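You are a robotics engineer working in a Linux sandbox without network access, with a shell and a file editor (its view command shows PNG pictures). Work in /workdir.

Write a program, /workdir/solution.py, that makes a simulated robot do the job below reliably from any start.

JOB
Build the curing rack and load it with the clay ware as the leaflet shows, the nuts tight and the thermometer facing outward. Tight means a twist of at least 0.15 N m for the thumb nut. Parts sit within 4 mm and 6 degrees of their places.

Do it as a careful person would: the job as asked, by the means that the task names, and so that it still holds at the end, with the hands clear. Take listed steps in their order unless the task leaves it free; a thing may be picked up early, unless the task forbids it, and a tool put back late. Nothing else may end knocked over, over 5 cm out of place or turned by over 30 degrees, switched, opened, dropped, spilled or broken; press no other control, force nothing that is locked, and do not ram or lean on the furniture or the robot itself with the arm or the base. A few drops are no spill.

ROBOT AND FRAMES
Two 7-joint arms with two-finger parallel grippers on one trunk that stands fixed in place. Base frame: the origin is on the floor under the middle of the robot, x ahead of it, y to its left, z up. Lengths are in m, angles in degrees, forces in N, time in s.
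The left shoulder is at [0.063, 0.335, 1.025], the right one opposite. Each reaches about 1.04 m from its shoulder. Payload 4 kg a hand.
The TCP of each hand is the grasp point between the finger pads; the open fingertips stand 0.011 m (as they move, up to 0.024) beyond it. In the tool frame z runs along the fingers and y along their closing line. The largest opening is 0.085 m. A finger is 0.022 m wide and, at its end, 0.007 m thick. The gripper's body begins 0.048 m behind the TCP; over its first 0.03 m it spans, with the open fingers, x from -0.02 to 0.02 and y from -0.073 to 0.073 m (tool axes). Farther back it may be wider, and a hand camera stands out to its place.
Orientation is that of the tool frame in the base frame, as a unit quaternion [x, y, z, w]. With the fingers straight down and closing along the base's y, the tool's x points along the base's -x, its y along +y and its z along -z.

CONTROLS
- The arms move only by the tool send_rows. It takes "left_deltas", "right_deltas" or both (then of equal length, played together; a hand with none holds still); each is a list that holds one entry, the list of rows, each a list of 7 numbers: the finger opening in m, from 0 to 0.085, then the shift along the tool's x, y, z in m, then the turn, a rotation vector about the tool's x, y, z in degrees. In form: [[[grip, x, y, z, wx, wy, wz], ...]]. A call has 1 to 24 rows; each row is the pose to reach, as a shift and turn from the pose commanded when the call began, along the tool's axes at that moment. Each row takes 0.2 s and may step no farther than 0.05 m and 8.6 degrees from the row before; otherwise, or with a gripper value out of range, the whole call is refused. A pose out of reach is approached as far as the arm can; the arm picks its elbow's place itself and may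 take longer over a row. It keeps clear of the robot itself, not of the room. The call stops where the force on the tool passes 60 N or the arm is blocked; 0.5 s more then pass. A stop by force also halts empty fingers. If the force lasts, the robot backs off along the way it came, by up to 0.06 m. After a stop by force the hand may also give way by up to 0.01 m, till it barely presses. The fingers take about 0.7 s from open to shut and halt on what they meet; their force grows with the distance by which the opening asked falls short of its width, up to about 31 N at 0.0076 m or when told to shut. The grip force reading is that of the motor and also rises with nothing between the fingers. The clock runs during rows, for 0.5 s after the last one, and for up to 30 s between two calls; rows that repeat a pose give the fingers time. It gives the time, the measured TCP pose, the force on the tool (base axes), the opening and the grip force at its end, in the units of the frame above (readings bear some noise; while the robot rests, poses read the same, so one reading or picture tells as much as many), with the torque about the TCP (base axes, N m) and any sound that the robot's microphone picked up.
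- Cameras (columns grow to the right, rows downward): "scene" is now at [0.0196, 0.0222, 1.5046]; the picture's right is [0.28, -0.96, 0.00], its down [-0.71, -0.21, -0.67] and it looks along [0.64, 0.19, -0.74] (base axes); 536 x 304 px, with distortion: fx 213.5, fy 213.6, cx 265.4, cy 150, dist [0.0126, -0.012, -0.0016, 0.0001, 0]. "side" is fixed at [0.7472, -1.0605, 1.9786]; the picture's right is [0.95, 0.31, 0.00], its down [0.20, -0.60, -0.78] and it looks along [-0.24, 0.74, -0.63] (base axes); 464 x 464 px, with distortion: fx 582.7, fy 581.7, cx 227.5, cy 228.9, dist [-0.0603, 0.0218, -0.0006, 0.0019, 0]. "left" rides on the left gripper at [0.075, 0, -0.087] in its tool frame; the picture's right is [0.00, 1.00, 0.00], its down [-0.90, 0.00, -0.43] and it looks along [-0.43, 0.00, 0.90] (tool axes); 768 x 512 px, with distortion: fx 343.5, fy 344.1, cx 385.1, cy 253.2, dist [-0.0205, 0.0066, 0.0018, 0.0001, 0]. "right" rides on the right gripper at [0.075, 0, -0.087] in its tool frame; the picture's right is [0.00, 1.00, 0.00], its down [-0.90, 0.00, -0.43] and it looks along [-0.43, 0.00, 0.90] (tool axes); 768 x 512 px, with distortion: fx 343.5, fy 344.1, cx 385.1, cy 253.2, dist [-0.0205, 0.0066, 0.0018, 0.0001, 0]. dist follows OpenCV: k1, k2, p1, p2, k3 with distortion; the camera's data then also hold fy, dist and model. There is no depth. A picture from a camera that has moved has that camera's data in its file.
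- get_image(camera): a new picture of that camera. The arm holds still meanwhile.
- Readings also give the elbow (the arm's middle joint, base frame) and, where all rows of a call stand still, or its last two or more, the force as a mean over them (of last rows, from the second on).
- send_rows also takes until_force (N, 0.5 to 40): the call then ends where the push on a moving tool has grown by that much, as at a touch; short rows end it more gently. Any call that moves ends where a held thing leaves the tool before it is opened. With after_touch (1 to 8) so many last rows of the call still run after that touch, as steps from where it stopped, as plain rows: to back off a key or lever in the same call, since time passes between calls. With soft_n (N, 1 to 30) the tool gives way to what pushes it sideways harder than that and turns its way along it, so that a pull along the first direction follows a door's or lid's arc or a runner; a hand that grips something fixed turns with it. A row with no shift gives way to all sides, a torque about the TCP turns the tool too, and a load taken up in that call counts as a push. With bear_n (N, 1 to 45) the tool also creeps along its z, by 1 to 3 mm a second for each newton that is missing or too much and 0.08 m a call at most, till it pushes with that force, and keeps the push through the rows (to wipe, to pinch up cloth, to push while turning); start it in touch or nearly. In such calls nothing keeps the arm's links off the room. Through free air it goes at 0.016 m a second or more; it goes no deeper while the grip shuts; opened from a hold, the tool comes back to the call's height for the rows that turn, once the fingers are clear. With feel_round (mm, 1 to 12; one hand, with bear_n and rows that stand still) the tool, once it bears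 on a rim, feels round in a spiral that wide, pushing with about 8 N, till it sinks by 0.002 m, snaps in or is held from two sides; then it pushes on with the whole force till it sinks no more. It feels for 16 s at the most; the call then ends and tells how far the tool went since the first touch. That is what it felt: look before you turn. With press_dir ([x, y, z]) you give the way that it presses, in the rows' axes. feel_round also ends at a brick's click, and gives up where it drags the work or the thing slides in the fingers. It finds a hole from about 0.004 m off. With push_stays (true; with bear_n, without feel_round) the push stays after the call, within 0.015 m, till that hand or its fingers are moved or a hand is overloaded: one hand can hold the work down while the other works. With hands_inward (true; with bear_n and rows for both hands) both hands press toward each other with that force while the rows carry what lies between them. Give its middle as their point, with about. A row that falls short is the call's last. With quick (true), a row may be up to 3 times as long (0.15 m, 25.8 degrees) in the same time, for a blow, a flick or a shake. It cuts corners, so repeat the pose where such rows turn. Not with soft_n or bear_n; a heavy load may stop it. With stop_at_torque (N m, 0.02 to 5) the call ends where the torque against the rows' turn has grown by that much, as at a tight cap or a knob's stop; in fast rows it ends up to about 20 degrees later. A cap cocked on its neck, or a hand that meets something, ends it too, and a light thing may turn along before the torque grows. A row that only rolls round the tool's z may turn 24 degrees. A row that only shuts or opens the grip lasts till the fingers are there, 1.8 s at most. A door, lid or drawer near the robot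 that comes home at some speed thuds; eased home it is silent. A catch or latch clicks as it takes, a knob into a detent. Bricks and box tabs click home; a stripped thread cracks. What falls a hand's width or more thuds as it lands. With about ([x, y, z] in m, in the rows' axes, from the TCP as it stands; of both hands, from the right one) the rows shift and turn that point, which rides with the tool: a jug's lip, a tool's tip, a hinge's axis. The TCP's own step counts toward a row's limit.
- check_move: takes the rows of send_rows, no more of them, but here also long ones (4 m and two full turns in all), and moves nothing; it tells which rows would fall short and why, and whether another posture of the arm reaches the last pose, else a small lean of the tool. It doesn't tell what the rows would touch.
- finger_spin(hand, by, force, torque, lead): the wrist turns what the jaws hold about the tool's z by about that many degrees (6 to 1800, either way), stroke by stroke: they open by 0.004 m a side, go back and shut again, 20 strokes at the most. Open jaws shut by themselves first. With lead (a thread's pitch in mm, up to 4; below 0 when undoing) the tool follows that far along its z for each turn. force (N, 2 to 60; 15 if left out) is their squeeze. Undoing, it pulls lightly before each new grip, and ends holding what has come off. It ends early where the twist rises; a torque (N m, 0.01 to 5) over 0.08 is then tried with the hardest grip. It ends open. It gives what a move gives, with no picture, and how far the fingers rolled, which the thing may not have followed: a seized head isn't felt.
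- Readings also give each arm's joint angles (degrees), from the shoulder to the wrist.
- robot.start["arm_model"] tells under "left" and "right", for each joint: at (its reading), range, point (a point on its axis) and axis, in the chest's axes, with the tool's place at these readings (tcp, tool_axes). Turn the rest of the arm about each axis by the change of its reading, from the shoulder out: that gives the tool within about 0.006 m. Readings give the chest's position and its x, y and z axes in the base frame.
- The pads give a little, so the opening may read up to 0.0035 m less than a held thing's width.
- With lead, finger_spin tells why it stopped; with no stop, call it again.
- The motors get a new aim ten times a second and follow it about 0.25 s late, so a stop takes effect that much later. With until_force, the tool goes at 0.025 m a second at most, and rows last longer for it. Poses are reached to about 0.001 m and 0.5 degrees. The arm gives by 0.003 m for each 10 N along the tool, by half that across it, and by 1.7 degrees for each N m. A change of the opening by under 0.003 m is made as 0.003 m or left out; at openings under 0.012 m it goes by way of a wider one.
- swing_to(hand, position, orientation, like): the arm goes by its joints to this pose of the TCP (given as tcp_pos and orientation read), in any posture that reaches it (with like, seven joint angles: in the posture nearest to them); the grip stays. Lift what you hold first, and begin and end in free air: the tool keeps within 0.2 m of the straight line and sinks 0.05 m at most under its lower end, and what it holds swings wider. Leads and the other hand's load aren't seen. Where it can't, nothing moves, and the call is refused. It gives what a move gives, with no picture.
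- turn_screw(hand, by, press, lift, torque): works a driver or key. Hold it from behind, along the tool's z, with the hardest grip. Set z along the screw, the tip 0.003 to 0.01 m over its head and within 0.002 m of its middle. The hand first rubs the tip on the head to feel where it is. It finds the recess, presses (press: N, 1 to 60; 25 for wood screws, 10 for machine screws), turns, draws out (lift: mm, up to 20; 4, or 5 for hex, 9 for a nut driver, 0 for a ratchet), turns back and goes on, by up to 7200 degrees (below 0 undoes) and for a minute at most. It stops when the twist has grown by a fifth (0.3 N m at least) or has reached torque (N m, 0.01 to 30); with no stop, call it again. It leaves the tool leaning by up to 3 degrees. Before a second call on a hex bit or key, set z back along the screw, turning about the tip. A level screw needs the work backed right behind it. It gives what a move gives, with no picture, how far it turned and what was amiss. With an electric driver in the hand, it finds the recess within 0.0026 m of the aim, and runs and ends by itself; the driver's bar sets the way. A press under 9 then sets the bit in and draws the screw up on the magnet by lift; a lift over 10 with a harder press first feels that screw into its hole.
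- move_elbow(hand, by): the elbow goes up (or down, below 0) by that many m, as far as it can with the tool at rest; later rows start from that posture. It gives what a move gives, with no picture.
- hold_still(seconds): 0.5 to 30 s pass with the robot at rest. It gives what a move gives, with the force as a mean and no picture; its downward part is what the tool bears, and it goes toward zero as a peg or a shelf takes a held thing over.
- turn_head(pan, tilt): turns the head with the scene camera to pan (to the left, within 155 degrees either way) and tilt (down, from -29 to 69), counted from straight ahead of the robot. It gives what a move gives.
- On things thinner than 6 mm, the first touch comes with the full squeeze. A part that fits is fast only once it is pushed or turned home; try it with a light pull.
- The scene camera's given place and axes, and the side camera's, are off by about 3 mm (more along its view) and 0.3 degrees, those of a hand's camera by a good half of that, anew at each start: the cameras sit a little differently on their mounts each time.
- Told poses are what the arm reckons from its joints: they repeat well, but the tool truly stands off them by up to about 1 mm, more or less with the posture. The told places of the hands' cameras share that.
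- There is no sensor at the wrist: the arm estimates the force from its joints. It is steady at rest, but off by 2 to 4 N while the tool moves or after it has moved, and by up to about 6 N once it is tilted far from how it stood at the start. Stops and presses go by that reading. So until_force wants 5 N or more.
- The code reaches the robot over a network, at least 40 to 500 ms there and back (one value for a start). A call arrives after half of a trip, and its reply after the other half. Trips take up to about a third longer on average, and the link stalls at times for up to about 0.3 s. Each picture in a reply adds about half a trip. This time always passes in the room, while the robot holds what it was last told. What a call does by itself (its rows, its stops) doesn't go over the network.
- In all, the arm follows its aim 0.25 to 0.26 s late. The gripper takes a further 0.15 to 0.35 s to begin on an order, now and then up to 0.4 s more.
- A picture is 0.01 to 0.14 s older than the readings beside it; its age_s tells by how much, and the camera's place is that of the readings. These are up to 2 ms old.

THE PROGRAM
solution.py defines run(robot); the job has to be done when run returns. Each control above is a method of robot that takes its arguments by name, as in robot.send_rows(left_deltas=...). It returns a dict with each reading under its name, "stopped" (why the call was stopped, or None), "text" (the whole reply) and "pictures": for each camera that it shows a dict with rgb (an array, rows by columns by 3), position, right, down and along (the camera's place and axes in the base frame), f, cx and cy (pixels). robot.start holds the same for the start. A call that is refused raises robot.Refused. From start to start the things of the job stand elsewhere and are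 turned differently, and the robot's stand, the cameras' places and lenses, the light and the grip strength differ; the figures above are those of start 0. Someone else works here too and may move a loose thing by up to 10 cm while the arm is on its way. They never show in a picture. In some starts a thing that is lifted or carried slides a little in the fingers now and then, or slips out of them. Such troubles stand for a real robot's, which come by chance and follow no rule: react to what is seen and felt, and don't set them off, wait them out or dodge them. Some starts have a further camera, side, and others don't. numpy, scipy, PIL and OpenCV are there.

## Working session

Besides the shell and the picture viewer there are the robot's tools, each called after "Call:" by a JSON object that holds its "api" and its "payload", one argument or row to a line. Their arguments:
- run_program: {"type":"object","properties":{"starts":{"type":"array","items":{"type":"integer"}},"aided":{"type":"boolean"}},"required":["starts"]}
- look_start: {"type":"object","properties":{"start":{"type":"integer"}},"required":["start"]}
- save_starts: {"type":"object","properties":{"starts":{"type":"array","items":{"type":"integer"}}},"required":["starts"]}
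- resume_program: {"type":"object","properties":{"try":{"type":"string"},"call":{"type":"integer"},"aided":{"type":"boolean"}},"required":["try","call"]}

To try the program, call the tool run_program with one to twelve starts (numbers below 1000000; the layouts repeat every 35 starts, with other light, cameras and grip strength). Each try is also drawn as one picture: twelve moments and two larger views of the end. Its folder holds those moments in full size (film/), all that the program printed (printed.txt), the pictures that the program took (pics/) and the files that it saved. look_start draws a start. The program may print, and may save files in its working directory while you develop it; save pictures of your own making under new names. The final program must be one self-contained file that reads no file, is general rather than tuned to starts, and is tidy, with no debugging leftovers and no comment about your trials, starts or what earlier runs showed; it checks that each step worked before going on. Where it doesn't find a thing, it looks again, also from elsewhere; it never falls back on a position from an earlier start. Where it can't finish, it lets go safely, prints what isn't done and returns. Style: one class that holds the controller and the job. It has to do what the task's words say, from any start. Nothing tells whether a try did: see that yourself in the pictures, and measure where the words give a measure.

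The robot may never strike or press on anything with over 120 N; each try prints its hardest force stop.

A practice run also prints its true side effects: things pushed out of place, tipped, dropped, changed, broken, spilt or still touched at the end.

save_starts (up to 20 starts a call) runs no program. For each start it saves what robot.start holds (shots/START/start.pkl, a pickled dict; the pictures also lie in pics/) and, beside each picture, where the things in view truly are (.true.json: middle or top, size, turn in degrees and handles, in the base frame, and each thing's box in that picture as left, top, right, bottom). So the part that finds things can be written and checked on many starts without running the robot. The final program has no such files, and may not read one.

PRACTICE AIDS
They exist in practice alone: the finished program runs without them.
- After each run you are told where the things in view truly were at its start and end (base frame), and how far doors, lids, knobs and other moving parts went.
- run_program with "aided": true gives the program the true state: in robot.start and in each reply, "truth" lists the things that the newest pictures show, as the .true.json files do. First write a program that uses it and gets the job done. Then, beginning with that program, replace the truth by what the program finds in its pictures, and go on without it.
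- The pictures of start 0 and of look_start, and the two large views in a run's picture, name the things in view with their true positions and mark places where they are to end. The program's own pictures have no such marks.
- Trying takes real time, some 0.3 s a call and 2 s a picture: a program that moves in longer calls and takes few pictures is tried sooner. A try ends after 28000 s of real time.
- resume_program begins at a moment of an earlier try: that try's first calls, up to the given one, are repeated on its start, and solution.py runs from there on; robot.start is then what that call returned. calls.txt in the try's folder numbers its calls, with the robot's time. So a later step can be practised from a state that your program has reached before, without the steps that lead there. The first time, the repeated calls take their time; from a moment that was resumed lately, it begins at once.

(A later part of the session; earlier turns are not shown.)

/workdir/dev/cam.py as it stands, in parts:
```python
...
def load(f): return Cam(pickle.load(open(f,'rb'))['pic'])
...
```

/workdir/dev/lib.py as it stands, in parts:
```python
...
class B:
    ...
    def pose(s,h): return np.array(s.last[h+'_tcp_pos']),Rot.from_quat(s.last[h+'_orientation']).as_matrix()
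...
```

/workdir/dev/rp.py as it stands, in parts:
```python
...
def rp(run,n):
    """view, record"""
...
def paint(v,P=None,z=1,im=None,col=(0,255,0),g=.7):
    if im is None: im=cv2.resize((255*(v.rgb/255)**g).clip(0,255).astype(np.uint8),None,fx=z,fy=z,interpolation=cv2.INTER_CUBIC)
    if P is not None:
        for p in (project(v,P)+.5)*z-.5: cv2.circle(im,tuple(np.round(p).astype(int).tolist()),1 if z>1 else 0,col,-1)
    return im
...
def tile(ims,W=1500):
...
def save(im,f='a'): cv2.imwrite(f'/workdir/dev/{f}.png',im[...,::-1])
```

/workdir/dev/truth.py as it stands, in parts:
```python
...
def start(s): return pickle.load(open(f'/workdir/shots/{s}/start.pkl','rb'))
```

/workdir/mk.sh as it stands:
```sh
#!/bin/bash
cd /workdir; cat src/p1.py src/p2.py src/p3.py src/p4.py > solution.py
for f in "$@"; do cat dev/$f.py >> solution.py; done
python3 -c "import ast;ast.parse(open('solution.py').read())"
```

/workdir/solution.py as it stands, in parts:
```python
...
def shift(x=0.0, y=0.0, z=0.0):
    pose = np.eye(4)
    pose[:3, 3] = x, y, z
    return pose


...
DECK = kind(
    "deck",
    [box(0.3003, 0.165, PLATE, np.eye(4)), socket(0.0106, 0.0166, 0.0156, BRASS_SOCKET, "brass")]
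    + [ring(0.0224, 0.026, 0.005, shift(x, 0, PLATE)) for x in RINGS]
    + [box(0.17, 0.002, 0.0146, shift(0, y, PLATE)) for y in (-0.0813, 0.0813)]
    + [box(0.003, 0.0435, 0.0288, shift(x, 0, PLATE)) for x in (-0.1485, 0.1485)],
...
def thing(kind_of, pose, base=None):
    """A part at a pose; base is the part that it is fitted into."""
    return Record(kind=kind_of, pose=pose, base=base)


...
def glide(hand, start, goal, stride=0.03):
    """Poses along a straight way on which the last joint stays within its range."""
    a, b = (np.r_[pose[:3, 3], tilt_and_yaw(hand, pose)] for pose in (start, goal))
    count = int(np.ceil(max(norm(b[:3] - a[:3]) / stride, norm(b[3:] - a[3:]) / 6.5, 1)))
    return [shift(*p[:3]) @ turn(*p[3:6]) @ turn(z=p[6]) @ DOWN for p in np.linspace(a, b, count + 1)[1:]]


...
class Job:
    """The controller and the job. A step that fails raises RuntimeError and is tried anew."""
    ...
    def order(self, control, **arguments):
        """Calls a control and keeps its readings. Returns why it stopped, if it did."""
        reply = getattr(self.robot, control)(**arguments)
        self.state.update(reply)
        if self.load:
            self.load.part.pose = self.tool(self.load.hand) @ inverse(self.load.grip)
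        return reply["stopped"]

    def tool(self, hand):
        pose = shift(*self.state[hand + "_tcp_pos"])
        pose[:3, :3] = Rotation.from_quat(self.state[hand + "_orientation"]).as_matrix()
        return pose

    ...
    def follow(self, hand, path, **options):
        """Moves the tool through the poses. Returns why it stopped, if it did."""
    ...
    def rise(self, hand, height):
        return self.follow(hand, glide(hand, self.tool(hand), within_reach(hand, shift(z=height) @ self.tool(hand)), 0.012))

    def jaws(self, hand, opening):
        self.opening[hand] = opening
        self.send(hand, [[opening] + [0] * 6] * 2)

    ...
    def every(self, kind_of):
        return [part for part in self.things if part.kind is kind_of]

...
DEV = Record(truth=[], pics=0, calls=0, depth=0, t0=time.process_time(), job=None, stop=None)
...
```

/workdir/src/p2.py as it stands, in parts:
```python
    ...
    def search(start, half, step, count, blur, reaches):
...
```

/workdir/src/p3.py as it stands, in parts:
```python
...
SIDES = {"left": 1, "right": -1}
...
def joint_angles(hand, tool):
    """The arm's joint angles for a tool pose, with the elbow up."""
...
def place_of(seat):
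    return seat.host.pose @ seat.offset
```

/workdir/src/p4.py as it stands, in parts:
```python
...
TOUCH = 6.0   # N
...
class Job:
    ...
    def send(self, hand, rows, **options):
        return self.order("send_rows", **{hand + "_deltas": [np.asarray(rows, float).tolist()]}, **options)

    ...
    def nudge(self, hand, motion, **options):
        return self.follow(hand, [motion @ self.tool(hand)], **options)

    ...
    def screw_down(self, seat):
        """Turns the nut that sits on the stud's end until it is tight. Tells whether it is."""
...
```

```bash
cd /workdir/runs; grep -n "roll\|centre_on\|fill.*nut\|bear_n" 020_start20/log.txt | cut -c1-150 | head -40; echo; grep -n -B12 -A1 "fill.*beaker" 020_start62/log.txt | grep -v "measure_seat" | cut -c1-150 | tail -32; grep -n -B4 "row 1 steps" 020_start62/log.txt | cut -c1-150; grep -n -B3 "no way" 020_start5/log.txt | cut -c1-150
```

```text
129:  322.7 c188  fill open nut  cpu 34
140:  373.9 c207   order bear_n=10 feel_rou=3 ->None  z1.0537 F[-0.2, -2.1, 7.2] w0.0259
146:  397.0 c214   order bear_n=10 feel_rou=3 ->None  z1.0531 F[-0.8, -1.5, 8.3] w0.0259
154:  413.5 c223    order bear_n=5 ->None  z1.0477 F[-0.4, 0.3, 4.3] w0.0259
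155:  420.8 c226   centre_on v75 nut(0.5391,0.1514,1.0297 y0.0 t0.0) err[-0.9,0.4,-0.3 T0] h6.2 q2.21
156:  438.6 c232   roll 300 made 95 Tz0.02
157:  502.3 c252   roll 300 made 48 Tz-0.04
158:  511.7 c256   roll 300 made 237 Tz-0.32
159:  518.7 c260   centre_on v76 nut(0.5392,0.1517,1.0250 y0.0 t0.0) err[-0.8,0.7,1.0 T0] h1.6 q2.23
160:  528.9 c262    order bear_n=5 ->None  z1.0405 F[-2.9, 0.6, 5.8] w0.0256
161:  536.1 c265   centre_on v77 nut(0.5391,0.1515,1.0246 y0.0 t0.0) err[-0.9,0.5,0.6 T0] h1.2 q2.22
162:  538.9 c267   roll 300 made 3 Tz-0.08
163:  543.8 c271   roll 300 made 3 Tz-0.24
164:  547.4 c275   centre_on v78 nut(0.5391,0.1515,1.0246 y0.0 t0.0) err[-0.9,0.5,0.6 T0] h1.2 q2.24
165:  550.2 c277  fill SEATED nut  cpu 39
175:  584.7 c294    order bear_n=5 ->None  z1.051 F[-1.6, -3.7, 6.3] w0.0259
176:  586.5 c295    order bear_n=5 ->None  z1.0513 F[0.1, -1.1, 3.8] w0.0259
177:  595.5 c300   centre_on v83 nut(0.6669,-0.0788,1.0295 y0.0 t0.0) err[-0.1,1.2,-0.5 T0] h5.6 q2.09
178:  603.7 c303   roll 150 made 133 Tz0.06
179:  618.5 c309   roll 150 made 150 Tz0.24
180:  625.9 c313   centre_on v84 nut(0.6674,-0.0794,1.0282 y0.0 t0.0) err[-0.6,0.6,-0.8 T0] h4.3 q2.17
181:  631.5 c315    order bear_n=5 ->None  z1.0509 F[-2.2, -2.8, 4.3] w0.0253
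182:  633.3 c316    order bear_n=5 ->None  z1.0505 F[0.8, -1.9, 5.2] w0.0253
183:  642.2 c321   centre_on v85 nut(0.6672,-0.0795,1.0278 y0.0 t0.0) err[0.2,0.5,-1.2 T0] h3.9 q2.15
184:  665.3 c330   roll 150 made 137 Tz0.2
185:  676.0 c335   roll 150 made 34 Tz0.11
186:  680.4 c339   centre_on v86 nut(0.6667,-0.0793,1.0274 y0.0 t0.0) err[-0.3,0.7,-0.6 T0] h3.5 q2.15
187:  686.0 c341    order bear_n=5 ->None  z1.0482 F[-0.1, -0.1, 6.5] w0.0259
188:  687.8 c342    order bear_n=5 ->None  z1.0482 F[2.1, -2.3, 4.3] w0.0259
189:  696.7 c347   centre_on v87 nut(0.6669,-0.0793,1.0272 y0.0 t0.0) err[-0.1,0.7,-0.8 T0] h3.3 q2.12
190:  716.0 c355   roll 150 made 17 Tz0.19
191:  726.4 c360   roll 150 made 135 Tz0.05
192:  735.2 c365   centre_on v88 nut(0.6663,-0.0777,1.0260 y0.0 t0.0) err[-0.7,0.3,-1.0 T1] h2.1 q2.20
193:  740.2 c368  fill SEATED nut a nut is not tight cpu 42
208:  781.8 c390    order bear_n=5 ->None  z1.049 F[-1.6, -1.1, 4.6] w0.0259
209:  790.6 c394   centre_on v96 nut(0.4297,0.0909,1.0292 y0.0 t0.0) err[-0.3,0.9,-0.8 T0] h6.0 q2.22
210:  882.8 c420   roll 300 made 91 Tz-0.34
211:  888.9 c424   roll 300 made 7 Tz0.05
212:  892.5 c428   centre_on v97 nut(0.4289,0.0907,1.0245 y0.0 t0.0) err[-1.1,0.7,0.5 T0] h1.3 q2.19
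213:  895.3 c430  fill SEATED nut  cpu 44

197-  948.0 c421   pick beaker(0.5143,-0.3021,0.9505 y0.0 t0.0) right
198-  956.2 c424    examine v91 beaker(0.5095,-0.3015,0.9411 y0.0 t0.0) err[-5.5,1.5,-9.9 T0] q2.06 s1.00
199-  959.8 c426    order until_fo=8.0 ->None  z0.96 F[2.3, 0.9, -1.4] w0.0704
200-  960.9 c428    order until_fo=8.0 ->None  z0.9614 F[2.6, 0.4, -0.9] w0.0704
201-  964.0 c431    lift v93 e[-0.4  0.2  0.7] w0.0541 F34.3
202-  968.2 c433   measure_load v94 beaker(0.5735,-0.0074,1.0680 y29.0 t0.3) err[-6.5,-3.4,-9.0 T1] q1.79/1.92 in[-2.6  0.7 18.5]
204-  969.9 c435   measure_load v95 beaker(0.5735,-0.0091,1.0495 y28.5 t0.3) err[-6.5,-3.1,-8.5 T1] q1.87/1.91 in[-2.5  0.6 18.5]
206-  971.7 c436   order until_fo=6.0 ->None  z1.0583 F[0.5, -0.6, 2.7] w0.0541
208-  974.8 c439   examine v96 beaker(0.5723,-0.0093,1.0420 y28.5 t0.0) err[-2.7,-1.3,-4.0 T10] q1.96 s1.00
209:  974.8 c439  fill SEATED beaker  cpu 43
210-  974.8 c439   pick beaker(0.5989,-0.2912,0.9506 y0.0 t0.0) right
211-  978.7 c441    examine v97 beaker(0.5986,-0.2913,0.9503 y0.0 t0.0) err[-0.4,0.7,-0.7 T0] q2.17 s1.00
212-  982.3 c443    order until_fo=8.0 ->None  z0.9691 F[2.7, 0.6, -0.4] w0.0701
213-  985.6 c446    lift v98 e[0.2 0.8 0.1] w0.0544 F34.8
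214-  989.6 c448   measure_load v99 beaker(0.4893,-0.0056,1.0665 y43.3 t0.2) err[0.3,0.4,-0.5 T0] q1.95/2.05 in[-2.   0.2 18.6]
216-  991.4 c450   measure_load v100 beaker(0.4898,-0.0069,1.0492 y43.2 t0.6) err[0.8,1.1,0.2 T1] q2.06/2.07 in[-1.2  0.1 18.2]
218-  993.3 c451   order until_fo=6.0 -> the force on the tool changed by as much as was a  z1.0615 F[1.1, 0.6, -0.1] w0.0544
220-  996.4 c454   examine v101 beaker(0.4898,-0.0070,1.0420 y43.2 t0.0) err[-0.2,1.0,-1.0 T0] q2.13 s1.00
221:  996.4 c454  fill SEATED beaker  cpu 45
222-  996.4 c454   pick beaker(0.7027,-0.2913,0.9505 y0.0 t0.0) right
223- 1000.9 c456    examine v102 beaker(0.7028,-0.2909,0.9502 y0.0 t0.0) err[-0.2,1.1,-0.8 T0] q2.15 s1.00
224- 1004.4 c458    order until_fo=8.0 ->None  z0.9689 F[2.7, 0.4, -0.2] w0.0701
225- 1007.6 c461    lift v103 e[-0.3  0.7  0.1] w0.0525 F34.2
226- 1012.4 c463   measure_load v104 beaker(0.4043,-0.0041,1.0646 y58.6 t0.1) err[-0.7,-0.1,-1.4 T0] q2.20/2.20 in[-3.1  0.3 18.9]
228- 1014.1 c465   measure_load v105 beaker(0.4050,-0.0042,1.0492 y58.1 t0.1) err[-1.0,-0.2,-1.8 T0] q2.24/2.24 in[-3.2  0.2 18.9]
230- 1016.0 c466   order until_fo=6.0 -> the force on the tool changed by as much as was a  z1.0608 F[2.1, -3.5, 0.7] w0.0525
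232- 1019.1 c469   examine v106 beaker(0.4059,-0.0037,1.0420 y57.9 t0.0) err[-0.1,0.3,-1.0 T0] q2.18 s1.00
233: 1019.1 c469  fill SEATED beaker  cpu 47
234- 1034.8 c474   order hand=left ->None  z1.1545 F[1.5, 0.4, -0.9] w0.0851
154-  604.1 c292   centre_on v73 nut(0.6186,-0.0706,1.0265 y0.0 t0.0) err[-1.4,0.4,0.5 T1] h3.0 q2.17
155-  614.2 c294    order bear_n=5 ->None  z1.0446 F[2.2, -1.2, 7.4] w0.0253
156-  621.8 c297   centre_on v74 nut(0.6187,-0.0711,1.0256 y0.0 t0.0) err[-1.3,0.9,0.6 T1] h2.2 q2.19
157-  625.1 c299   roll 300 made 45 Tz0.01
158:  626.5 c300    !! order Refused('row 1 steps farther than a row can; nothing moved')
275- 1357.1 c558    order until_fo=8.0 ->None  z0.9797 F[0.9, 1.0, -0.3] w0.0609
276- 1358.8 c560    order until_fo=8.0 ->None  z0.9787 F[1.9, 1.4, -0.5] w0.0609
277- 1363.2 c563    lift v129 e[-0.4  0.6  0.2] w0.0437 F31.3
278: 1367.9 c565   !! order Refused('it found no way there; nothing moved')
```

```bash
cd /workdir/dev; export OMP_NUM_THREADS=1 OPENBLAS_NUM_THREADS=1; cat > w1.py <<'E'
from rp import *
ims=[]
for run,n in (('020_start3',125),('020_start2',122),('020_start0',133),('020_start0',136)):
    v,d=rp(run,n); im=paint(v); ims.append(im)
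    print(run,n,d.camera,d.state[d.camera+'_tcp_pos'],d.state[d.camera+'_joint angles'])
save(tile(ims,1560))
E
python3 w1.py
```

```text
020_start3 125 left [0.4548, -0.1616, 1.0746] [50.9, 52.2, -1.3, 19.0, 1.0, 108.7, 127.2]
020_start2 122 left [0.5037, -0.1187, 1.0752] [45.2, 52.7, -0.4, 17.8, 0.5, 109.5, 133.2]
020_start0 133 left [0.5425, 0.3087, 1.0737] [-7.9, 24.9, -17.0, 70.6, 7.1, 85.5, -160.0]
020_start0 136 left [0.543, 0.3077, 1.056] [-7.8, 25.3, -16.7, 73.3, 7.1, 82.4, -160.1]
```

View /workdir/dev/a.png

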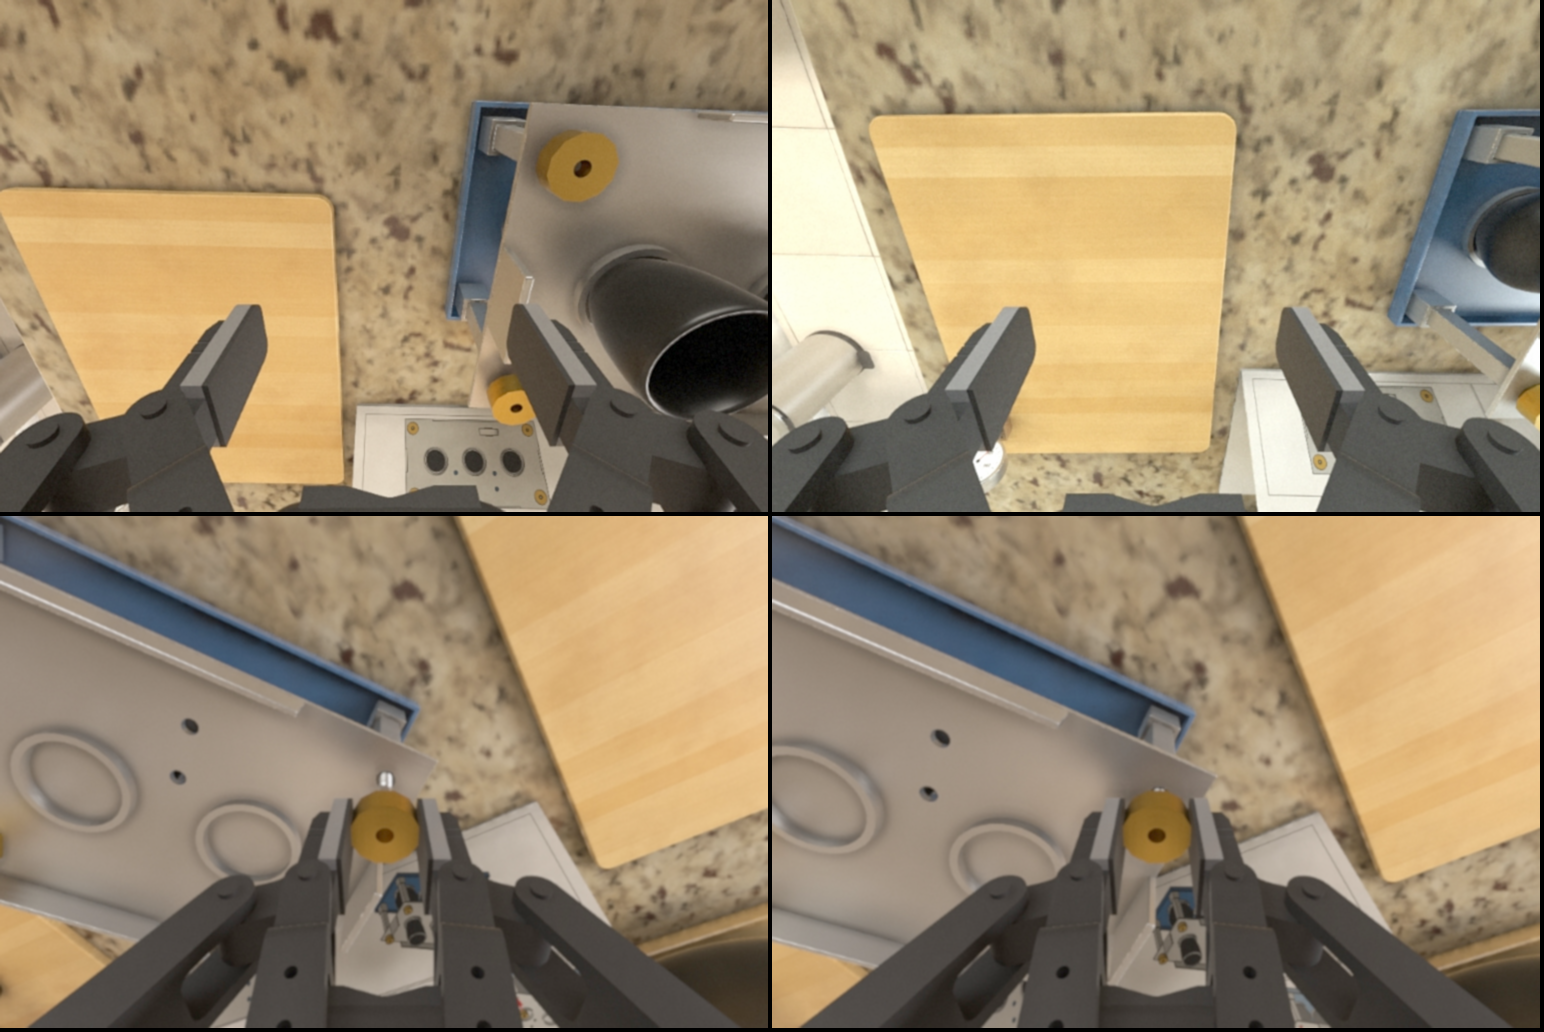

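```bash
cd /workdir/runs; python3 - <<'E'
import re,glob
for f in sorted(glob.glob('020_*/log.txt')):
    out=[];first=False
    for l in open(f):
        if ' lift v' in l: first=True; F=re.search(r'F([\d.]+)',l).group(1)
        m=re.search(r'measure_load v(\d+) (SLID )?(\w+)\(.*err\[(.*?),(.*?),(\S*).*T(\d+)\].*in\[(.*)\]',l)
        if m and first:
            first=False
            z=float(m.group(8).split()[2])+float(m.group(6))
            out.append(f"{m.group(3)[:3]}{z:.1f}"+(f"T{m.group(7)}" if int(m.group(7))>0 else '')+('S' if m.group(2) else ''))
    print(f[4:-8],F if out else '',' '.join(out))
E
cat /workdir/shots/0/pics/*left.true.json | python3 -c "
import json,sys
d=json.load(sys.stdin)
for t in (d if isinstance(d,list) else d.get('things',d)):
    if 'deck' in str(t): print(t)"; head -c 1500 020_start0/calls.txt | head -5
```

```text
start0 30.8 pot2.3 pot4.3T2 pot1.0 pot2.8 pos18.9 pos19.3 pos18.9 pos18.6 pos20.5T11S pos20.8T9S pos18.5T1 pos18.3T1 pos19.2 pos18.4T1 pos17.6 dec8.2 nut19.6 nut20.9
start14 29.5 pot1.8 pot-3.3T18 pot-0.2T9 pot1.1 pos17.6 pos18.7 pos19.4T10S pos19.1 pos17.9S pos17.0T1 pos19.1 pos19.4T9S
start2 25.3 pot2.3T3 pot2.5 pot3.5T1 pos18.9 pos18.8 pos19.2T1 pos17.8 dec7.6 nut20.0T1 nut19.3 nut19.5 nut19.6 nut19.5T1 nut20.7T1 nut49.1 bea17.3T1 bea17.3 bea17.5
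start20 29.2 pot2.6 pot2.6T1 pot1.6 pos17.6T1 pos18.4 pos19.4 pos19.3T1 dec8.7 nut19.2 nut19.3 nut23.1 nut19.5T1 nut46.4T1 bea17.6T1 bea18.7 bea17.5
start3 26.1 pot4.1 pot2.7 pot2.2T1S pos18.0 pos18.5 pos18.6T1 pos18.0 dec8.4 nut21.2 nut20.2T1 nut19.0 nut19.4T1 nut47.8 bea17.5T1 bea17.7 bea18.1
start43  
start5 31.7 pot2.3 pot2.3 pot1.1 pos17.6 pos20.1S pos18.3 pos18.4 dec7.9 nut19.9 nut20.3T1 nut19.6 nut19.7 nut20.1 nut20.2T1 nut49.3 bea18.0 bea17.5 bea16.8 the19.5T1 the20.9T1
start62 34.2 pot1.6 pot1.2 pot2.1 pos19.5T1 pos19.2 pos19.1 pos18.1 dec8.4 nut19.4 nut20.0 nut19.7 nut19.4 nut48.3 bea9.5T1 bea18.1 bea17.5
{'name': 'upper deck', 'centre': [0.584, 0.494, 0.941], 'size': [0.3, 0.165, 0.032], 'yaw': 2.0, 'tilt': 0, 'foot_top_z': [0.925, 0.957], 'box': [577, 250, 747, 413]}
1 5.4 s swing_to
2 15.8 s swing_to
3 15.9 s get_image
4 19.9 s send_rows
5 19.9 s get_image
```

```bash
cd /workdir; cat > dev/mkres.py <<'E'
"""mkres.py run snapshotfile [experiment.py] : builds solution.py that resumes from a snapshot"""
import sys,pickle,base64,subprocess,zlib
run,name=sys.argv[1:3]
d=pickle.load(open(f'/workdir/runs/{run}/{name}.pkl','rb'))
call=d.get('call') or int(name[1:])
d={k:d[k] for k in('things','seats','mounts','opening','load')}
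blob=base64.b64encode(zlib.compress(pickle.dumps(d))).decode()
open('/workdir/dev/res.py','w').write(f'''
import base64, zlib
SNAP = pickle.loads(zlib.decompress(base64.b64decode("{blob}")))
def restore(self):
    DEV.job = self; DEV.calls = {call}
    self.state['clock'] = 0
    self.order("hold_still", seconds=0.5)
    self.things = [thing(globals()[n], p) for n, p, b in SNAP['things']]
    for t, (n, p, b) in zip(self.things, SNAP['things']): t.base = None if b is None else self.things[b]
    self.seats = [Record(kind=globals()[k], host=self.things[h], offset=o, part=None if p is None else self.things[p], fault=None) for k, h, o, p in SNAP['seats']]
    self.mount, self.opening = SNAP['mounts'], SNAP['opening']
    if SNAP['load']:
        i, hand, grip, first = SNAP['load']
        self.load = Record(part=self.things[i], hand=hand, grip=grip, first_grip=first)
Job.survey = restore
Job.lay_out_seats = lambda self: None
''')
subprocess.run(['/workdir/mk.sh','hooks','res']+sys.argv[3:])
print('resume at call',call)
E
cat > dev/x1.py <<'E'

def build(self):
    deck = self.every(DECK)[0]
    hand = 'left'
    self.jaws(hand, 0.0)
    def tell(s):
        t = [t for t in self.robot.get_image(camera=hand)['truth'] if t['name'] == 'upper deck'][0]
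        print(s, self.state['clock'], self.state[hand + '_tcp_pos'], self.state[hand + '_width'], self.state[hand + '_ft_force'], t['centre'], t['tilt'])
    tell('shut')
    for i in range(8):
        r = self.rise(hand, 0.02); tell(f'rise {r and r[:60]}')
        if r: return
    self.order('hold_still', seconds=5); tell('held')
    for i in range(4):
        s = self.tool(hand); r = self.follow(hand, glide(hand, s, shift(-0.03 * (-1) ** i, -0.1 * (-1) ** i) @ s, 0.012 if i < 2 else 0.03)); tell(f'aside {r and r[:60]}')
        if r: return
    for i in range(4):
        s = self.tool(hand); r = self.follow(hand, glide(hand, s, shift(z=-0.1 * (-1) ** i) @ s, 0.03)); tell(f'updown {r and r[:60]}')
        if r: return
    s = self.tool(hand); self.follow(hand, glide(hand, s, shift(z=-0.158) @ s, 0.01)); self.jaws(hand, 0.066); self.rise(hand, 0.06)
Job.build = build
E
python3 dev/mkres.py 020_start0 v115 x1
```

```text
resume at call 332
```

Call:
{"api": "resume_program", "payload": {
  "try": "020_start0",
  "call": 332,
  "aided": true
}}

```text
start 0: the program ran to its end; ended at 511 s after 18 calls; force stops 0; side effects: none; picture: runs/021_start0/film.png
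truly, at the start (base frame, m): blue oven pan middle [0.466, 0.192, 0.929], turned -140.0 degrees; upper deck middle [0.584, 0.494, 0.941], turned 2.0 degrees; square post middle [0.464, 0.615, 0.979], turned -88.0 degrees; square post middle [0.534, 0.617, 0.979], turned -88.0 degrees; square post middle [0.604, 0.62, 0.979], turned -88.0 degrees; square post middle [0.674, 0.622, 0.979], turned -88.0 degrees; little clay pot middle [0.484, -0.084, 0.955], turned -152.0 degrees; clay beaker middle [0.467, -0.22, 0.951], turned 115.0 degrees; little clay pot middle [0.603, -0.128, 0.955], turned -91.0 degrees; clay beaker middle [0.601, -0.222, 0.951], turned -91.0 degrees; little clay pot middle [0.706, -0.13, 0.955], turned -91.0 degrees; clay beaker middle [0.705, -0.224, 0.951], turned -91.0 degrees; oven thermometer middle [0.731, -0.29, 0.958], turned -91.0 degrees; thumb nut middle [0.486, -0.292, 0.932], turned -91.0 degrees; thumb nut middle [0.544, -0.293, 0.932], turned -91.0 degrees; thumb nut middle [0.602, -0.293, 0.932], turned -91.0 degrees
truly, at the end (base frame, m): blue oven pan middle [0.474, 0.179, 0.929], turned -143.0 degrees; upper deck middle [0.579, 0.495, 0.941], turned 2.0 degrees; square post middle [0.617, 0.208, 0.973], turned 127.0 degrees; square post middle [0.542, 0.309, 0.973], turned -54.0 degrees; square post middle [0.406, 0.05, 0.973], turned -143.0 degrees; square post middle [0.33, 0.151, 0.973], turned -54.0 degrees; little clay pot middle [0.54, 0.229, 0.949], turned -112.0 degrees; clay beaker middle [0.467, -0.22, 0.951], turned 115.0 degrees; little clay pot middle [0.473, 0.179, 0.949], turned -52.0 degrees; clay beaker middle [0.601, -0.222, 0.951], turned -91.0 degrees; little clay pot middle [0.406, 0.128, 0.949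], turned -105.0 degrees; clay beaker middle [0.705, -0.224, 0.951], turned -91.0 degrees; oven thermometer middle [0.731, -0.29, 0.958], turned -91.0 degrees; thumb nut middle [0.486, -0.292, 0.932], turned -91.0 degrees; thumb nut middle [0.544, -0.293, 0.932], turned -91.0 degrees; thumb nut middle [0.602, -0.293, 0.932], turned -91.0 degrees
shut 495.7 [0.5835, 0.4939, 0.9493] 0.0522 [-2.2, 2.3, -0.1] [0.583, 0.494, 0.941] 0
rise None 496.9 [0.5831, 0.4944, 0.9687] 0.0522 [-1.2, 0.6, -6.1] [0.583, 0.494, 0.96] 0
rise None 498.2 [0.5832, 0.4942, 0.9893] 0.0522 [-0.6, 0.9, -5.6] [0.583, 0.494, 0.981] 0
rise None 499.4 [0.5837, 0.4947, 1.0091] 0.0522 [0.6, 0.2, -4.9] [0.584, 0.494, 1.001] 0
rise None 500.7 [0.5835, 0.4948, 1.0291] 0.0522 [0.2, 0.8, -5.5] [0.583, 0.494, 1.021] 0
rise stopped in row 3 (left hand): the held thing left the tool;  501.6 [0.5838, 0.4945, 1.0495] 0.0416 [0.2, 0.2, 0.0] [0.579, 0.495, 0.941] 0
end 510.9 pics 0 cpu 1
```

```bash
cd /workdir; sed -n 148,154p runs/020_start20/log.txt | cut -c1-150; cat > dev/x2.py <<'E'

def build(self):
    seat = [s for s in self.seats if not s.part][0]
    nut, hand = self.load.part, self.load.hand
    self.nudge(hand, shift(z=place_of(seat)[2, 3] - nut.pose[2, 3] - 0.004), until_force=TOUCH)
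    inner = Job.roll
    def roll(self, hand, angle, axis, sink, **o):
        r = inner(self, hand, angle, axis, sink, **o)
        s = self.state
        if angle > 0: print(f"{angle:.0f} made {r[1]:.0f} z{s[hand + '_tcp_pos']} F{s[hand + '_ft_force']} T{s[hand + '_ft_torque']} j7 {s[hand + '_joint angles'][6]} w{s[hand + '_width']}", r[0] and r[0][:230])
        return r
    Job.roll = roll
    print(self.screw_down(seat))
Job.build = build
E
python3 dev/mkres.py 020_start20 v074 x2
```

```text
  399.2 c217   measure_seat v72 deck(0.5485,0.0058,1.0288 y-60.8 t0.0) err[-0.5,-0.2,-1.2 y0.2 T0] q1.78
  401.1 c219   measure_load v73 nut(0.5382,0.1518,1.0370 y-41.0 t0.1) err[-0.8,0.8,0.0 T2] q2.10/2.12 in[-0.3 -0.  19.1]
  401.1 c219   measure_seat v73 deck(0.5486,0.0056,1.0292 y-60.9 t0.0) err[-0.4,-0.4,-0.8 y0.1 T0] q1.80
  402.9 c221   measure_load v74 nut(0.5393,0.1518,1.0366 y-41.0 t0.1) err[-0.7,0.8,-0.4 T2] q2.07/2.12 in[-0.3 -0.  19.1]
  402.9 c221   measure_seat v74 deck(0.5486,0.0056,1.0289 y-60.9 t0.0) err[-0.4,-0.4,-1.1 y0.1 T0] q1.77
  404.9 c222   order until_fo=6.0 -> the force on the tool changed by as much as was a  z1.049 F[1.3, -0.5, 0.7] w0.0259
  413.5 c223    order bear_n=5 ->None  z1.0477 F[-0.4, 0.3, 4.3] w0.0259
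resume at call 221
```

Call:
{"api": "resume_program", "payload": {
  "try": "020_start20",
  "call": 221,
  "aided": true
}}

```text
start 20: the program ran to its end; ended at 434 s after 14 calls; force stops 0; side effects: none; picture: runs/022_start20/film.png
truly, at the start (base frame, m): blue oven pan middle [0.549, 0.005, 0.929], turned -61.0 degrees; upper deck middle [0.656, 0.303, 0.941], turned -2.0 degrees; square post middle [0.545, 0.432, 0.979], turned -92.0 degrees; square post middle [0.615, 0.429, 0.979], turned -92.0 degrees; square post middle [0.685, 0.427, 0.979], turned -92.0 degrees; square post middle [0.755, 0.425, 0.979], turned -92.0 degrees; little clay pot middle [0.535, -0.311, 0.955], turned -90.0 degrees; clay beaker middle [0.534, -0.405, 0.951], turned -90.0 degrees; little clay pot middle [0.639, -0.312, 0.955], turned -90.0 degrees; clay beaker middle [0.638, -0.406, 0.951], turned -90.0 degrees; little clay pot middle [0.743, -0.313, 0.955], turned -90.0 degrees; clay beaker middle [0.742, -0.407, 0.951], turned -90.0 degrees; oven thermometer middle [0.769, -0.473, 0.958], turned -90.0 degrees; thumb nut middle [0.524, -0.476, 0.932], turned -90.0 degrees; thumb nut middle [0.582, -0.477, 0.932], turned -90.0 degrees; thumb nut middle [0.64, -0.477, 0.932], turned -90.0 degrees
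truly, at the end (base frame, m): blue oven pan middle [0.549, 0.005, 0.929], turned -61.0 degrees; upper deck middle [0.549, 0.005, 1.03], turned -61.0 degrees; square post middle [0.667, -0.081, 0.973], turned -151.0 degrees; square post middle [0.557, -0.142, 0.973], turned -151.0 degrees; square post middle [0.54, 0.151, 0.973], turned -151.0 degrees; square post middle [0.429, 0.09, 0.973], turned -151.0 degrees; little clay pot middle [0.508, 0.077, 0.949], turned -31.0 degrees; clay beaker middle [0.534, -0.405, 0.951], turned -90.0 degrees; little clay pot middle [0.549, 0.005, 0.949], turned 13.0 degrees; clay beaker middle [0.638, -0.406, 0.951], turned -90.0 degrees; little clay pot middle [0.59, -0.07, 0.949], turned 164.0 degrees; clay beaker middle [0.742, -0.407, 0.951], turned -90.0 degrees; oven thermometer middle [0.769, -0.473, 0.958], turned -90.0 degrees; thumb nut middle [0.54, 0.151, 1.03], turned -86.0 degrees; thumb nut middle [0.582, -0.477, 0.932], turned -90.0 degrees; thumb nut middle [0.64, -0.477, 0.932], turned -90.0 degrees
300 made 300 z[0.54, 0.1512, 1.0479] F[-1.2, 0.6, 3.6] T[-0.35, 0.08, 0.04] j7 123.0 w0.0259 None
300 made 15 z[0.5397, 0.1522, 1.0463] F[0.2, -0.2, 0.3] T[-0.22, -0.01, 0.04] j7 -120.8 w0.0259 stopped in row 2 (left hand): the torque grew by the amount asked; the commanded pose is now the measured one
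not done: row 1 steps farther than a row can; nothing moved
end 434.2 pics 1 cpu 1
```

```bash
cd /workdir; cat > dev/x2.py <<'E'

def build(self):
    seat = [s for s in self.seats if not s.part][0]
    nut, hand = self.load.part, self.load.hand
    self.nudge(hand, shift(z=place_of(seat)[2, 3] - nut.pose[2, 3] - 0.004), until_force=TOUCH)
    self.load = None
    s = self.state
    def roll(angle, sink, step, **o):
        n = int(abs(angle) / step) + 1
        rows = [[self.opening[hand], 0, 0, sink * t, 0, 0, angle * t] for t in np.linspace(0, 1, n + 1)[1:]]
        return self.send(hand, rows + rows[-1:] * 2, **o)
    def tz(): return s[hand + '_ft_torque'][2]
    print(s[hand + '_joint angles'])
    roll(240, 0, 15, bear_n=5); self.jaws(hand, 0.038); roll(-180, 0, 23)
    print(s[hand + '_joint angles'])
    total = 240
    for i in range(15):
        a0 = tz(); self.jaws(hand, 0.0); a = tz()
        r = roll(180, 0.0005 if total < 2100 else 0, 23 if i < 12 else 9); total += 180
        b, F = tz(), s[hand + '_ft_force']
        self.jaws(hand, 0.038); c = tz()
        t = [t for t in self.robot.get_image(camera=hand)['truth'] if t['name'] == 'thumb nut' and t['centre'][2] > 1][0]
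        print(total, a0, a, '|', b, c, '|', round(b - c, 2), F, s[hand + '_joint angles'][2], s[hand + '_joint angles'][6], s[hand + '_tcp_pos'], t['centre'], t['yaw'], r)
        roll(-180, 0, 23)
    self.rise(hand, 0.06)
Job.build = build
E
python3 dev/mkres.py 020_start20 v074 x2; for s in 2 3; do grep "roll\|fill.*nut" runs/020_start$s/log.txt | cut -c14-60 | tr '\n' ';'; echo; done
```

```text
resume at call 221
 fill open nut  cpu 39;  roll 300 made 290 Tz0.05;  roll 300 made 112 Tz-0.04;  roll 300 made 13 Tz-0.07;  roll 300 made 25 Tz0.08;  roll 300 made 240 Tz-0.04; fill SEATED nut  cpu 41; fill open nut  cpu 42;  roll 300 made 13 Tz-0.08;  roll 300 made 81 Tz0.1;  roll 300 made 291 Tz-0.15; fill SEATED nut  cpu 45; fill open nut  cpu 46;  roll 300 made 13 Tz0.11;  roll 300 made 94 Tz0.06;  roll 300 made 4 Tz0.05;  roll 300 made 24 Tz-0.03;  roll 300 made 1 Tz-0.12; fill SEATED nut  cpu 48;  roll 300 made 57 Tz0.1;  roll 300 made 290 Tz-0.15;  roll 300 made 28 Tz-0.29;  roll 300 made 2 Tz-0.22; fill SEATED nut  cpu 51;
 fill open nut  cpu 38;  roll 300 made 41 Tz-0.08;  roll 300 made 30 Tz-0.24;  roll 300 made 4 Tz-0.23; fill SEATED nut  cpu 41;  roll 300 made 63 Tz-0.17;  roll 300 made 12 Tz-0.11; fill SEATED nut  cpu 43;  roll 300 made 86 Tz-0.18;  roll 300 made 4 Tz-0.2; fill SEATED nut  cpu 45;  roll 300 made 258 Tz-0.14;  roll 300 made 137 Tz-0.08;  roll 300 made 115 Tz-0.08;  roll 300 made 169 Tz-0.1;  roll 300 made 20 Tz-0.11; fill SEATED nut  cpu 47;
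```

Call:
{"api": "resume_program", "payload": {
  "try": "020_start20",
  "call": 221,
  "aided": true
}}

```text
start 20: the program ran to its end; ended at 581 s after 83 calls; force stops 0; side effects: none; picture: runs/023_start20/film.png
truly, at the start (base frame, m): blue oven pan middle [0.549, 0.005, 0.929], turned -61.0 degrees; upper deck middle [0.656, 0.303, 0.941], turned -2.0 degrees; square post middle [0.545, 0.432, 0.979], turned -92.0 degrees; square post middle [0.615, 0.429, 0.979], turned -92.0 degrees; square post middle [0.685, 0.427, 0.979], turned -92.0 degrees; square post middle [0.755, 0.425, 0.979], turned -92.0 degrees; little clay pot middle [0.535, -0.311, 0.955], turned -90.0 degrees; clay beaker middle [0.534, -0.405, 0.951], turned -90.0 degrees; little clay pot middle [0.639, -0.312, 0.955], turned -90.0 degrees; clay beaker middle [0.638, -0.406, 0.951], turned -90.0 degrees; little clay pot middle [0.743, -0.313, 0.955], turned -90.0 degrees; clay beaker middle [0.742, -0.407, 0.951], turned -90.0 degrees; oven thermometer middle [0.769, -0.473, 0.958], turned -90.0 degrees; thumb nut middle [0.524, -0.476, 0.932], turned -90.0 degrees; thumb nut middle [0.582, -0.477, 0.932], turned -90.0 degrees; thumb nut middle [0.64, -0.477, 0.932], turned -90.0 degrees
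truly, at the end (base frame, m): blue oven pan middle [0.549, 0.005, 0.929], turned -61.0 degrees; upper deck middle [0.548, 0.005, 1.03], turned -62.0 degrees; square post middle [0.668, -0.08, 0.973], turned -151.0 degrees; square post middle [0.557, -0.141, 0.973], turned -151.0 degrees; square post middle [0.54, 0.151, 0.973], turned -154.0 degrees; square post middle [0.43, 0.09, 0.973], turned -151.0 degrees; little clay pot middle [0.508, 0.077, 0.949], turned -31.0 degrees; clay beaker middle [0.534, -0.405, 0.951], turned -90.0 degrees; little clay pot middle [0.549, 0.005, 0.949], turned 13.0 degrees; clay beaker middle [0.638, -0.406, 0.951], turned -90.0 degrees; little clay pot middle [0.59, -0.07, 0.949], turned 164.0 degrees; clay beaker middle [0.742, -0.407, 0.951], turned -90.0 degrees; oven thermometer middle [0.769, -0.473, 0.958], turned -90.0 degrees; thumb nut middle [0.54, 0.151, 1.024], turned 99.0 degrees; thumb nut middle [0.582, -0.477, 0.932], turned -90.0 degrees; thumb nut middle [0.64, -0.477, 0.932], turned -90.0 degrees
[31.1, 28.2, 19.2, 69.6, -9.3, 83.0, -152.1]
[55.1, 40.4, 72.3, 71.4, -39.0, 92.8, -69.3]
420 -0.08 -0.08 | 0.12 0.13 | -0.01 [-0.7, 0.3, -1.6] -70.7 51.1 [0.5402, 0.152, 1.0447] [0.54, 0.151, 1.029] 169.0 None
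600 -0.09 -0.1 | -0.05 -0.05 | 0.0 [-0.7, 1.4, 0.8] -70.9 51.1 [0.54, 0.1519, 1.0444] [0.54, 0.151, 1.029] -12.0 None
780 -0.22 -0.21 | -0.18 -0.18 | 0.0 [-0.2, 1.0, 0.4] -70.7 51.1 [0.5399, 0.1517, 1.0438] [0.54, 0.151, 1.028] 168.0 None
960 -0.08 -0.08 | -0.03 -0.04 | 0.01 [-1.0, -0.7, -0.2] -71.0 51.0 [0.5399, 0.1518, 1.0434] [0.54, 0.151, 1.028] -12.0 None
1140 -0.03 -0.03 | 0.0 0.02 | -0.02 [0.0, -0.8, -0.3] -70.9 51.1 [0.5401, 0.1517, 1.0429] [0.54, 0.151, 1.027] 168.0 None
1320 -0.02 -0.02 | 0.11 0.16 | -0.05 [1.2, 0.6, -0.8] -71.0 51.1 [0.54, 0.1518, 1.0427] [0.54, 0.151, 1.027] -12.0 None
1500 -0.1 -0.1 | 0.05 0.06 | -0.01 [-0.2, 1.1, 0.2] -71.0 50.9 [0.5402, 0.152, 1.0423] [0.54, 0.151, 1.026] 168.0 None
1680 -0.01 -0.02 | -0.02 -0.02 | 0.0 [-0.8, 0.5, 0.4] -70.8 50.8 [0.5402, 0.1519, 1.0413] [0.54, 0.151, 1.026] -12.0 None
1860 0.18 0.19 | -0.04 -0.06 | 0.02 [-1.7, -1.0, 0.6] -70.7 50.9 [0.5402, 0.151, 1.0411] [0.54, 0.151, 1.025] 168.0 None
2040 -0.11 -0.08 | 0.1 0.1 | 0.0 [-0.8, -0.9, 0.2] -70.8 50.8 [0.5403, 0.1518, 1.041] [0.54, 0.151, 1.025] -11.0 None
2220 -0.09 -0.13 | -0.09 -0.23 | 0.14 [-1.5, 2.9, 3.1] -70.9 50.8 [0.5403, 0.1523, 1.041] [0.54, 0.151, 1.024] -174.0 None
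2400 0.08 0.13 | 0.09 -0.11 | 0.2 [-0.9, 0.4, 1.2] -70.9 51.0 [0.5404, 0.1521, 1.0398] [0.54, 0.151, 1.024] 105.0 None
2580 0.14 0.05 | 0.26 0.09 | 0.17 [0.3, -1.9, 3.7] 29.4 92.0 [0.5401, 0.1517, 1.0395] [0.54, 0.151, 1.024] 102.0 None
2760 -0.2 -0.19 | 0.11 -0.09 | 0.2 [0.6, -0.3, 2.4] 33.7 93.8 [0.5404, 0.1519, 1.0393] [0.54, 0.151, 1.024] 100.0 None
2940 -0.04 -0.02 | 0.19 0.07 | 0.12 [-0.5, -1.1, 2.0] 35.8 94.9 [0.5402, 0.152, 1.0393] [0.54, 0.151, 1.024] 99.0 None
end 581.0 pics 0 cpu 1
```

```bash
cd /workdir/dev; export OMP_NUM_THREADS=1 OPENBLAS_NUM_THREADS=1; cat > w2.py <<'E'
from rp import *
import pickle
print({h:[(j['range']) for j in pickle.load(open('/workdir/shots/0/start.pkl','rb'))['arm_model'][h]['joints']] for h in SIDES} if 0 else pickle.load(open('/workdir/shots/0/start.pkl','rb'))['arm_model']['right'])
for run,ns in (('020_start0',(128,129,130,150)),('020_start5',(127,128,129,130,131,132,133,134))):
  for n in ns:
    v,d=rp(run,n); h=d.camera
    print(run,n,h,d.call,d.state[h+'_tcp_pos'],d.state[h+'_joint angles'],joint_angles(h,v.tool).round())
E
python3 w2.py; sed -n '276,300p' ../runs/020_start5/log.txt | cut -c1-150; sed -n 465,472p ../runs/020_start0/calls.txt
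```

```text
{'at': [-31.24, 4.44, 12.06, 86.48, -0.92, 89.2, -136.67], 'range': [[-175.0, 175.0], [-126.0, 126.0], [-175.0, 175.0], [2.0, 145.0], [-175.0, 175.0], [-117.0, 117.0], [-175.0, 175.0]], 'point': [[0.06, -0.33, -0.1284], [0.0572, -0.3346, 0.0], [0.0678, -0.3485, 0.2097], [0.0861, -0.3523, 0.4194], [0.2422, -0.4905, 0.4163], [0.3195, -0.563, 0.4147], [0.3195, -0.5628, 0.2473]], 'axis': [[0.0, 0.0, 1.0], [0.5186, 0.855, 0.0], [-0.0662, 0.0402, -0.997], [0.6852, 0.7282, -0.0162], [-0.728, 0.6854, 0.0144], [0.6855, 0.7281, -0.0001], [0.0004, -0.0002, 1.0]], 'slides': [False, False, False, False, False, False, False], 'tcp': [0.3195, -0.5628, 0.1052], 'tool_axes': [[-1.0, -0.001, 0.0004], [-0.001, 1.0, 0.0002], [-0.0004, 0.0002, -1.0]]}
020_start0 128 right 372 [0.4868, -0.2921, 0.9525] [32.3, 24.4, 38.9, 98.6, -16.8, 63.2, -33.3] [  5.  22.   0.  98.   0.  61. -50.]
020_start0 129 right 376 [0.3299, -0.0004, 0.9621] [64.6, 21.0, 19.6, 97.7, -8.1, 62.8, -57.2] [ 50.  21.   0.  97.  -0.  62. -65.]
020_start0 130 left 385 [0.3297, -0.0001, 0.9967] [13.0, 29.0, -57.5, 92.0, 25.4, 72.9, -60.1] [ 51.  19.   0.  93.   0.  68. -36.]
020_start0 150 right 464 [0.5447, -0.2928, 0.9518] [151.9, -36.2, 130.1, 87.6, 28.5, 69.9, -26.3] [ 4. 29.  0. 86. -0. 65. -4.]
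020_start5 127 right 557 [0.7248, -0.2579, 0.9785] [155.7, -55.6, 106.5, 68.3, 64.5, 74.3, -39.7] [ 7. 39.  0. 67.  3. 55. -8.]
020_start5 128 right 559 [0.727, -0.258, 0.9797] [155.8, -55.4, 106.7, 68.5, 65.0, 73.8, -40.0] [ 7. 38.  0. 67.  3. 54. -8.]
020_start5 129 right 561 [0.7267, -0.2572, 0.9787] [155.4, -55.6, 106.3, 68.6, 64.8, 73.6, -39.4] [ 7. 38.  0. 67.  2. 54. -7.]
020_start5 130 right 567 [0.3299, -0.0032, 0.991] [162.1, -51.6, 76.0, 110.8, 51.8, 67.6, -7.5] [ 39.  11.   0. 109. -21.  49.  63.]
020_start5 131 right 576 [0.3305, 0.0817, 1.0632] [55.3, 25.3, -1.9, 70.8, 0.7, 83.9, 32.9] [57. 25.  0. 71. -0. 84. 33.]
020_start5 132 left 581 [0.3304, 0.0011, 1.0247] [43.5, 17.7, -9.2, 89.5, 2.9, 72.9, 40.5] [51. 17.  0. 90. -0. 73. 43.]
020_start5 133 left 584 [0.3298, 0.0019, 0.9686] [43.9, 20.7, -9.0, 96.3, 3.6, 63.5, 37.4] [51. 20.  0. 97.  0. 63. 40.]
020_start5 134 left 588 [0.441, 0.1975, 1.1077] [18.0, 12.3, -1.6, 81.1, 0.6, 86.6, 75.1] [20. 12.  0. 81.  0. 86. 75.]
 1358.8 c560    order until_fo=8.0 ->None  z0.9787 F[1.9, 1.4, -0.5] w0.0609
 1363.2 c563    lift v129 e[-0.4  0.6  0.2] w0.0437 F31.3
 1367.9 c565   !! order Refused('it found no way there; nothing moved')
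 1367.9 c565  recover
 1367.9 c565   set_down
 1372.0 c567    measure_load v130 thermometer(0.3293,0.0000,0.9686 y-0.2 t1.1) err[-0.7,0.0,-2.4 y0.8 T1] q1.46/1.56 in[-4.9  0.2 21.9]
 1375.6 c569    order until_fo=6.0 -> the force on the tool changed by as much as was a  z0.9689 F[-0.5, 2.0, 0.7] w0.0437
 1389.1 c574   order hand=right ->None  z1.144 F[-0.1, 2.0, 1.0] w0.0851
 1390.7 c576   examine v131 thermometer(0.3298,0.0018,0.9473 y-3.8 t0.0) err[-1.2,-0.2,-1.7 y-2.8 T0] q1.40 s1.00 dial1
 1390.7 c576   pick thermometer(0.3298,0.0018,0.9473 y-3.8 t0.0) left
 1405.8 c581    examine v132 thermometer(0.3298,0.0011,0.9470 y-1.3 t0.0) err[-1.2,-0.9,-2.0 y-0.3 T0] q1.56 s1.00 dial0
 1410.1 c583    order until_fo=8.0 ->None  z0.9686 F[-0.3, -1.4, -0.2] w0.0605
 1414.3 c586    lift v133 e[-0.5 -0.4  0.3] w0.0437 F31.7
 1417.7 c588   measure_load v134 thermometer(0.4404,0.1981,1.0847 y-4.5 t1.2) err[-1.6,0.1,-2.3 y-0.5 T1] q1.47/1.53 in[-1.5 -0.  23.2]
 1417.7 c588   measure_seat v134 deck(0.4885,0.2502,1.0287 y-5.1 t0.0) err[-1.5,-0.8,-1.3 y-0.1 T0] q1.88
 1420.0 c590   measure_load v135 thermometer(0.4421,0.1958,1.0679 y-5.0 t0.4) err[-0.9,-0.2,-2.1 y0.0 T1] q1.38/1.50 in[-1.1 -0.  23.1]
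 1420.0 c590   measure_seat v135 deck(0.4887,0.2505,1.0287 y-5.0 t0.0) err[-1.3,-0.5,-1.3 y0.0 T0] q1.65
 1422.4 c592   measure_load v136 thermometer(0.4420,0.1954,1.0665 y-5.0 t0.7) err[-1.0,-0.6,-2.5 y-0.0 T1] q1.43/1.43 in[-0.9 -0.1 23.1]
 1422.4 c592   measure_seat v136 deck(0.4885,0.2503,1.0287 y-5.0 t0.0) err[-1.5,-0.7,-1.3 y-0.0 T0] q1.64
 1424.7 c594   measure_load v137 thermometer(0.4415,0.1965,1.0681 y-5.0 t0.3) err[-1.5,-0.5,-1.9 y0.0 T0] q1.47/1.50 in[-0.8 -0.  23. ]
 1424.7 c594   measure_seat v137 deck(0.4886,0.2504,1.0287 y-4.9 t0.0) err[-1.4,-0.6,-1.3 y0.1 T0] q1.70
 1427.6 c595   order until_fo=6.0 -> the force on the tool changed by as much as was a  z1.0711 F[1.9, 0.7, 2.3] w0.0437
 1431.2 c598   measure_seat v138 deck(0.4885,0.2499,1.0289 y-5.1 t0.0) err[-1.5,-1.1,-1.1 y-0.1 T0] q1.54
 1431.2 c598   examine v138 thermometer(0.4413,0.1963,1.0485 y-5.2 t0.0) err[-0.7,-0.7,-2.5 y-0.2 T0] q1.39 s0.89 dial0
 1431.2 c598  fill SEATED thermometer  cpu 56
465 759.0 s send_rows
466 760.1 s send_rows
467 764.1 s send_rows
468 766.4 s send_rows
469 767.3 s send_rows
470 768.4 s send_rows
471 769.5 s send_rows
472 770.2 s send_rows
```

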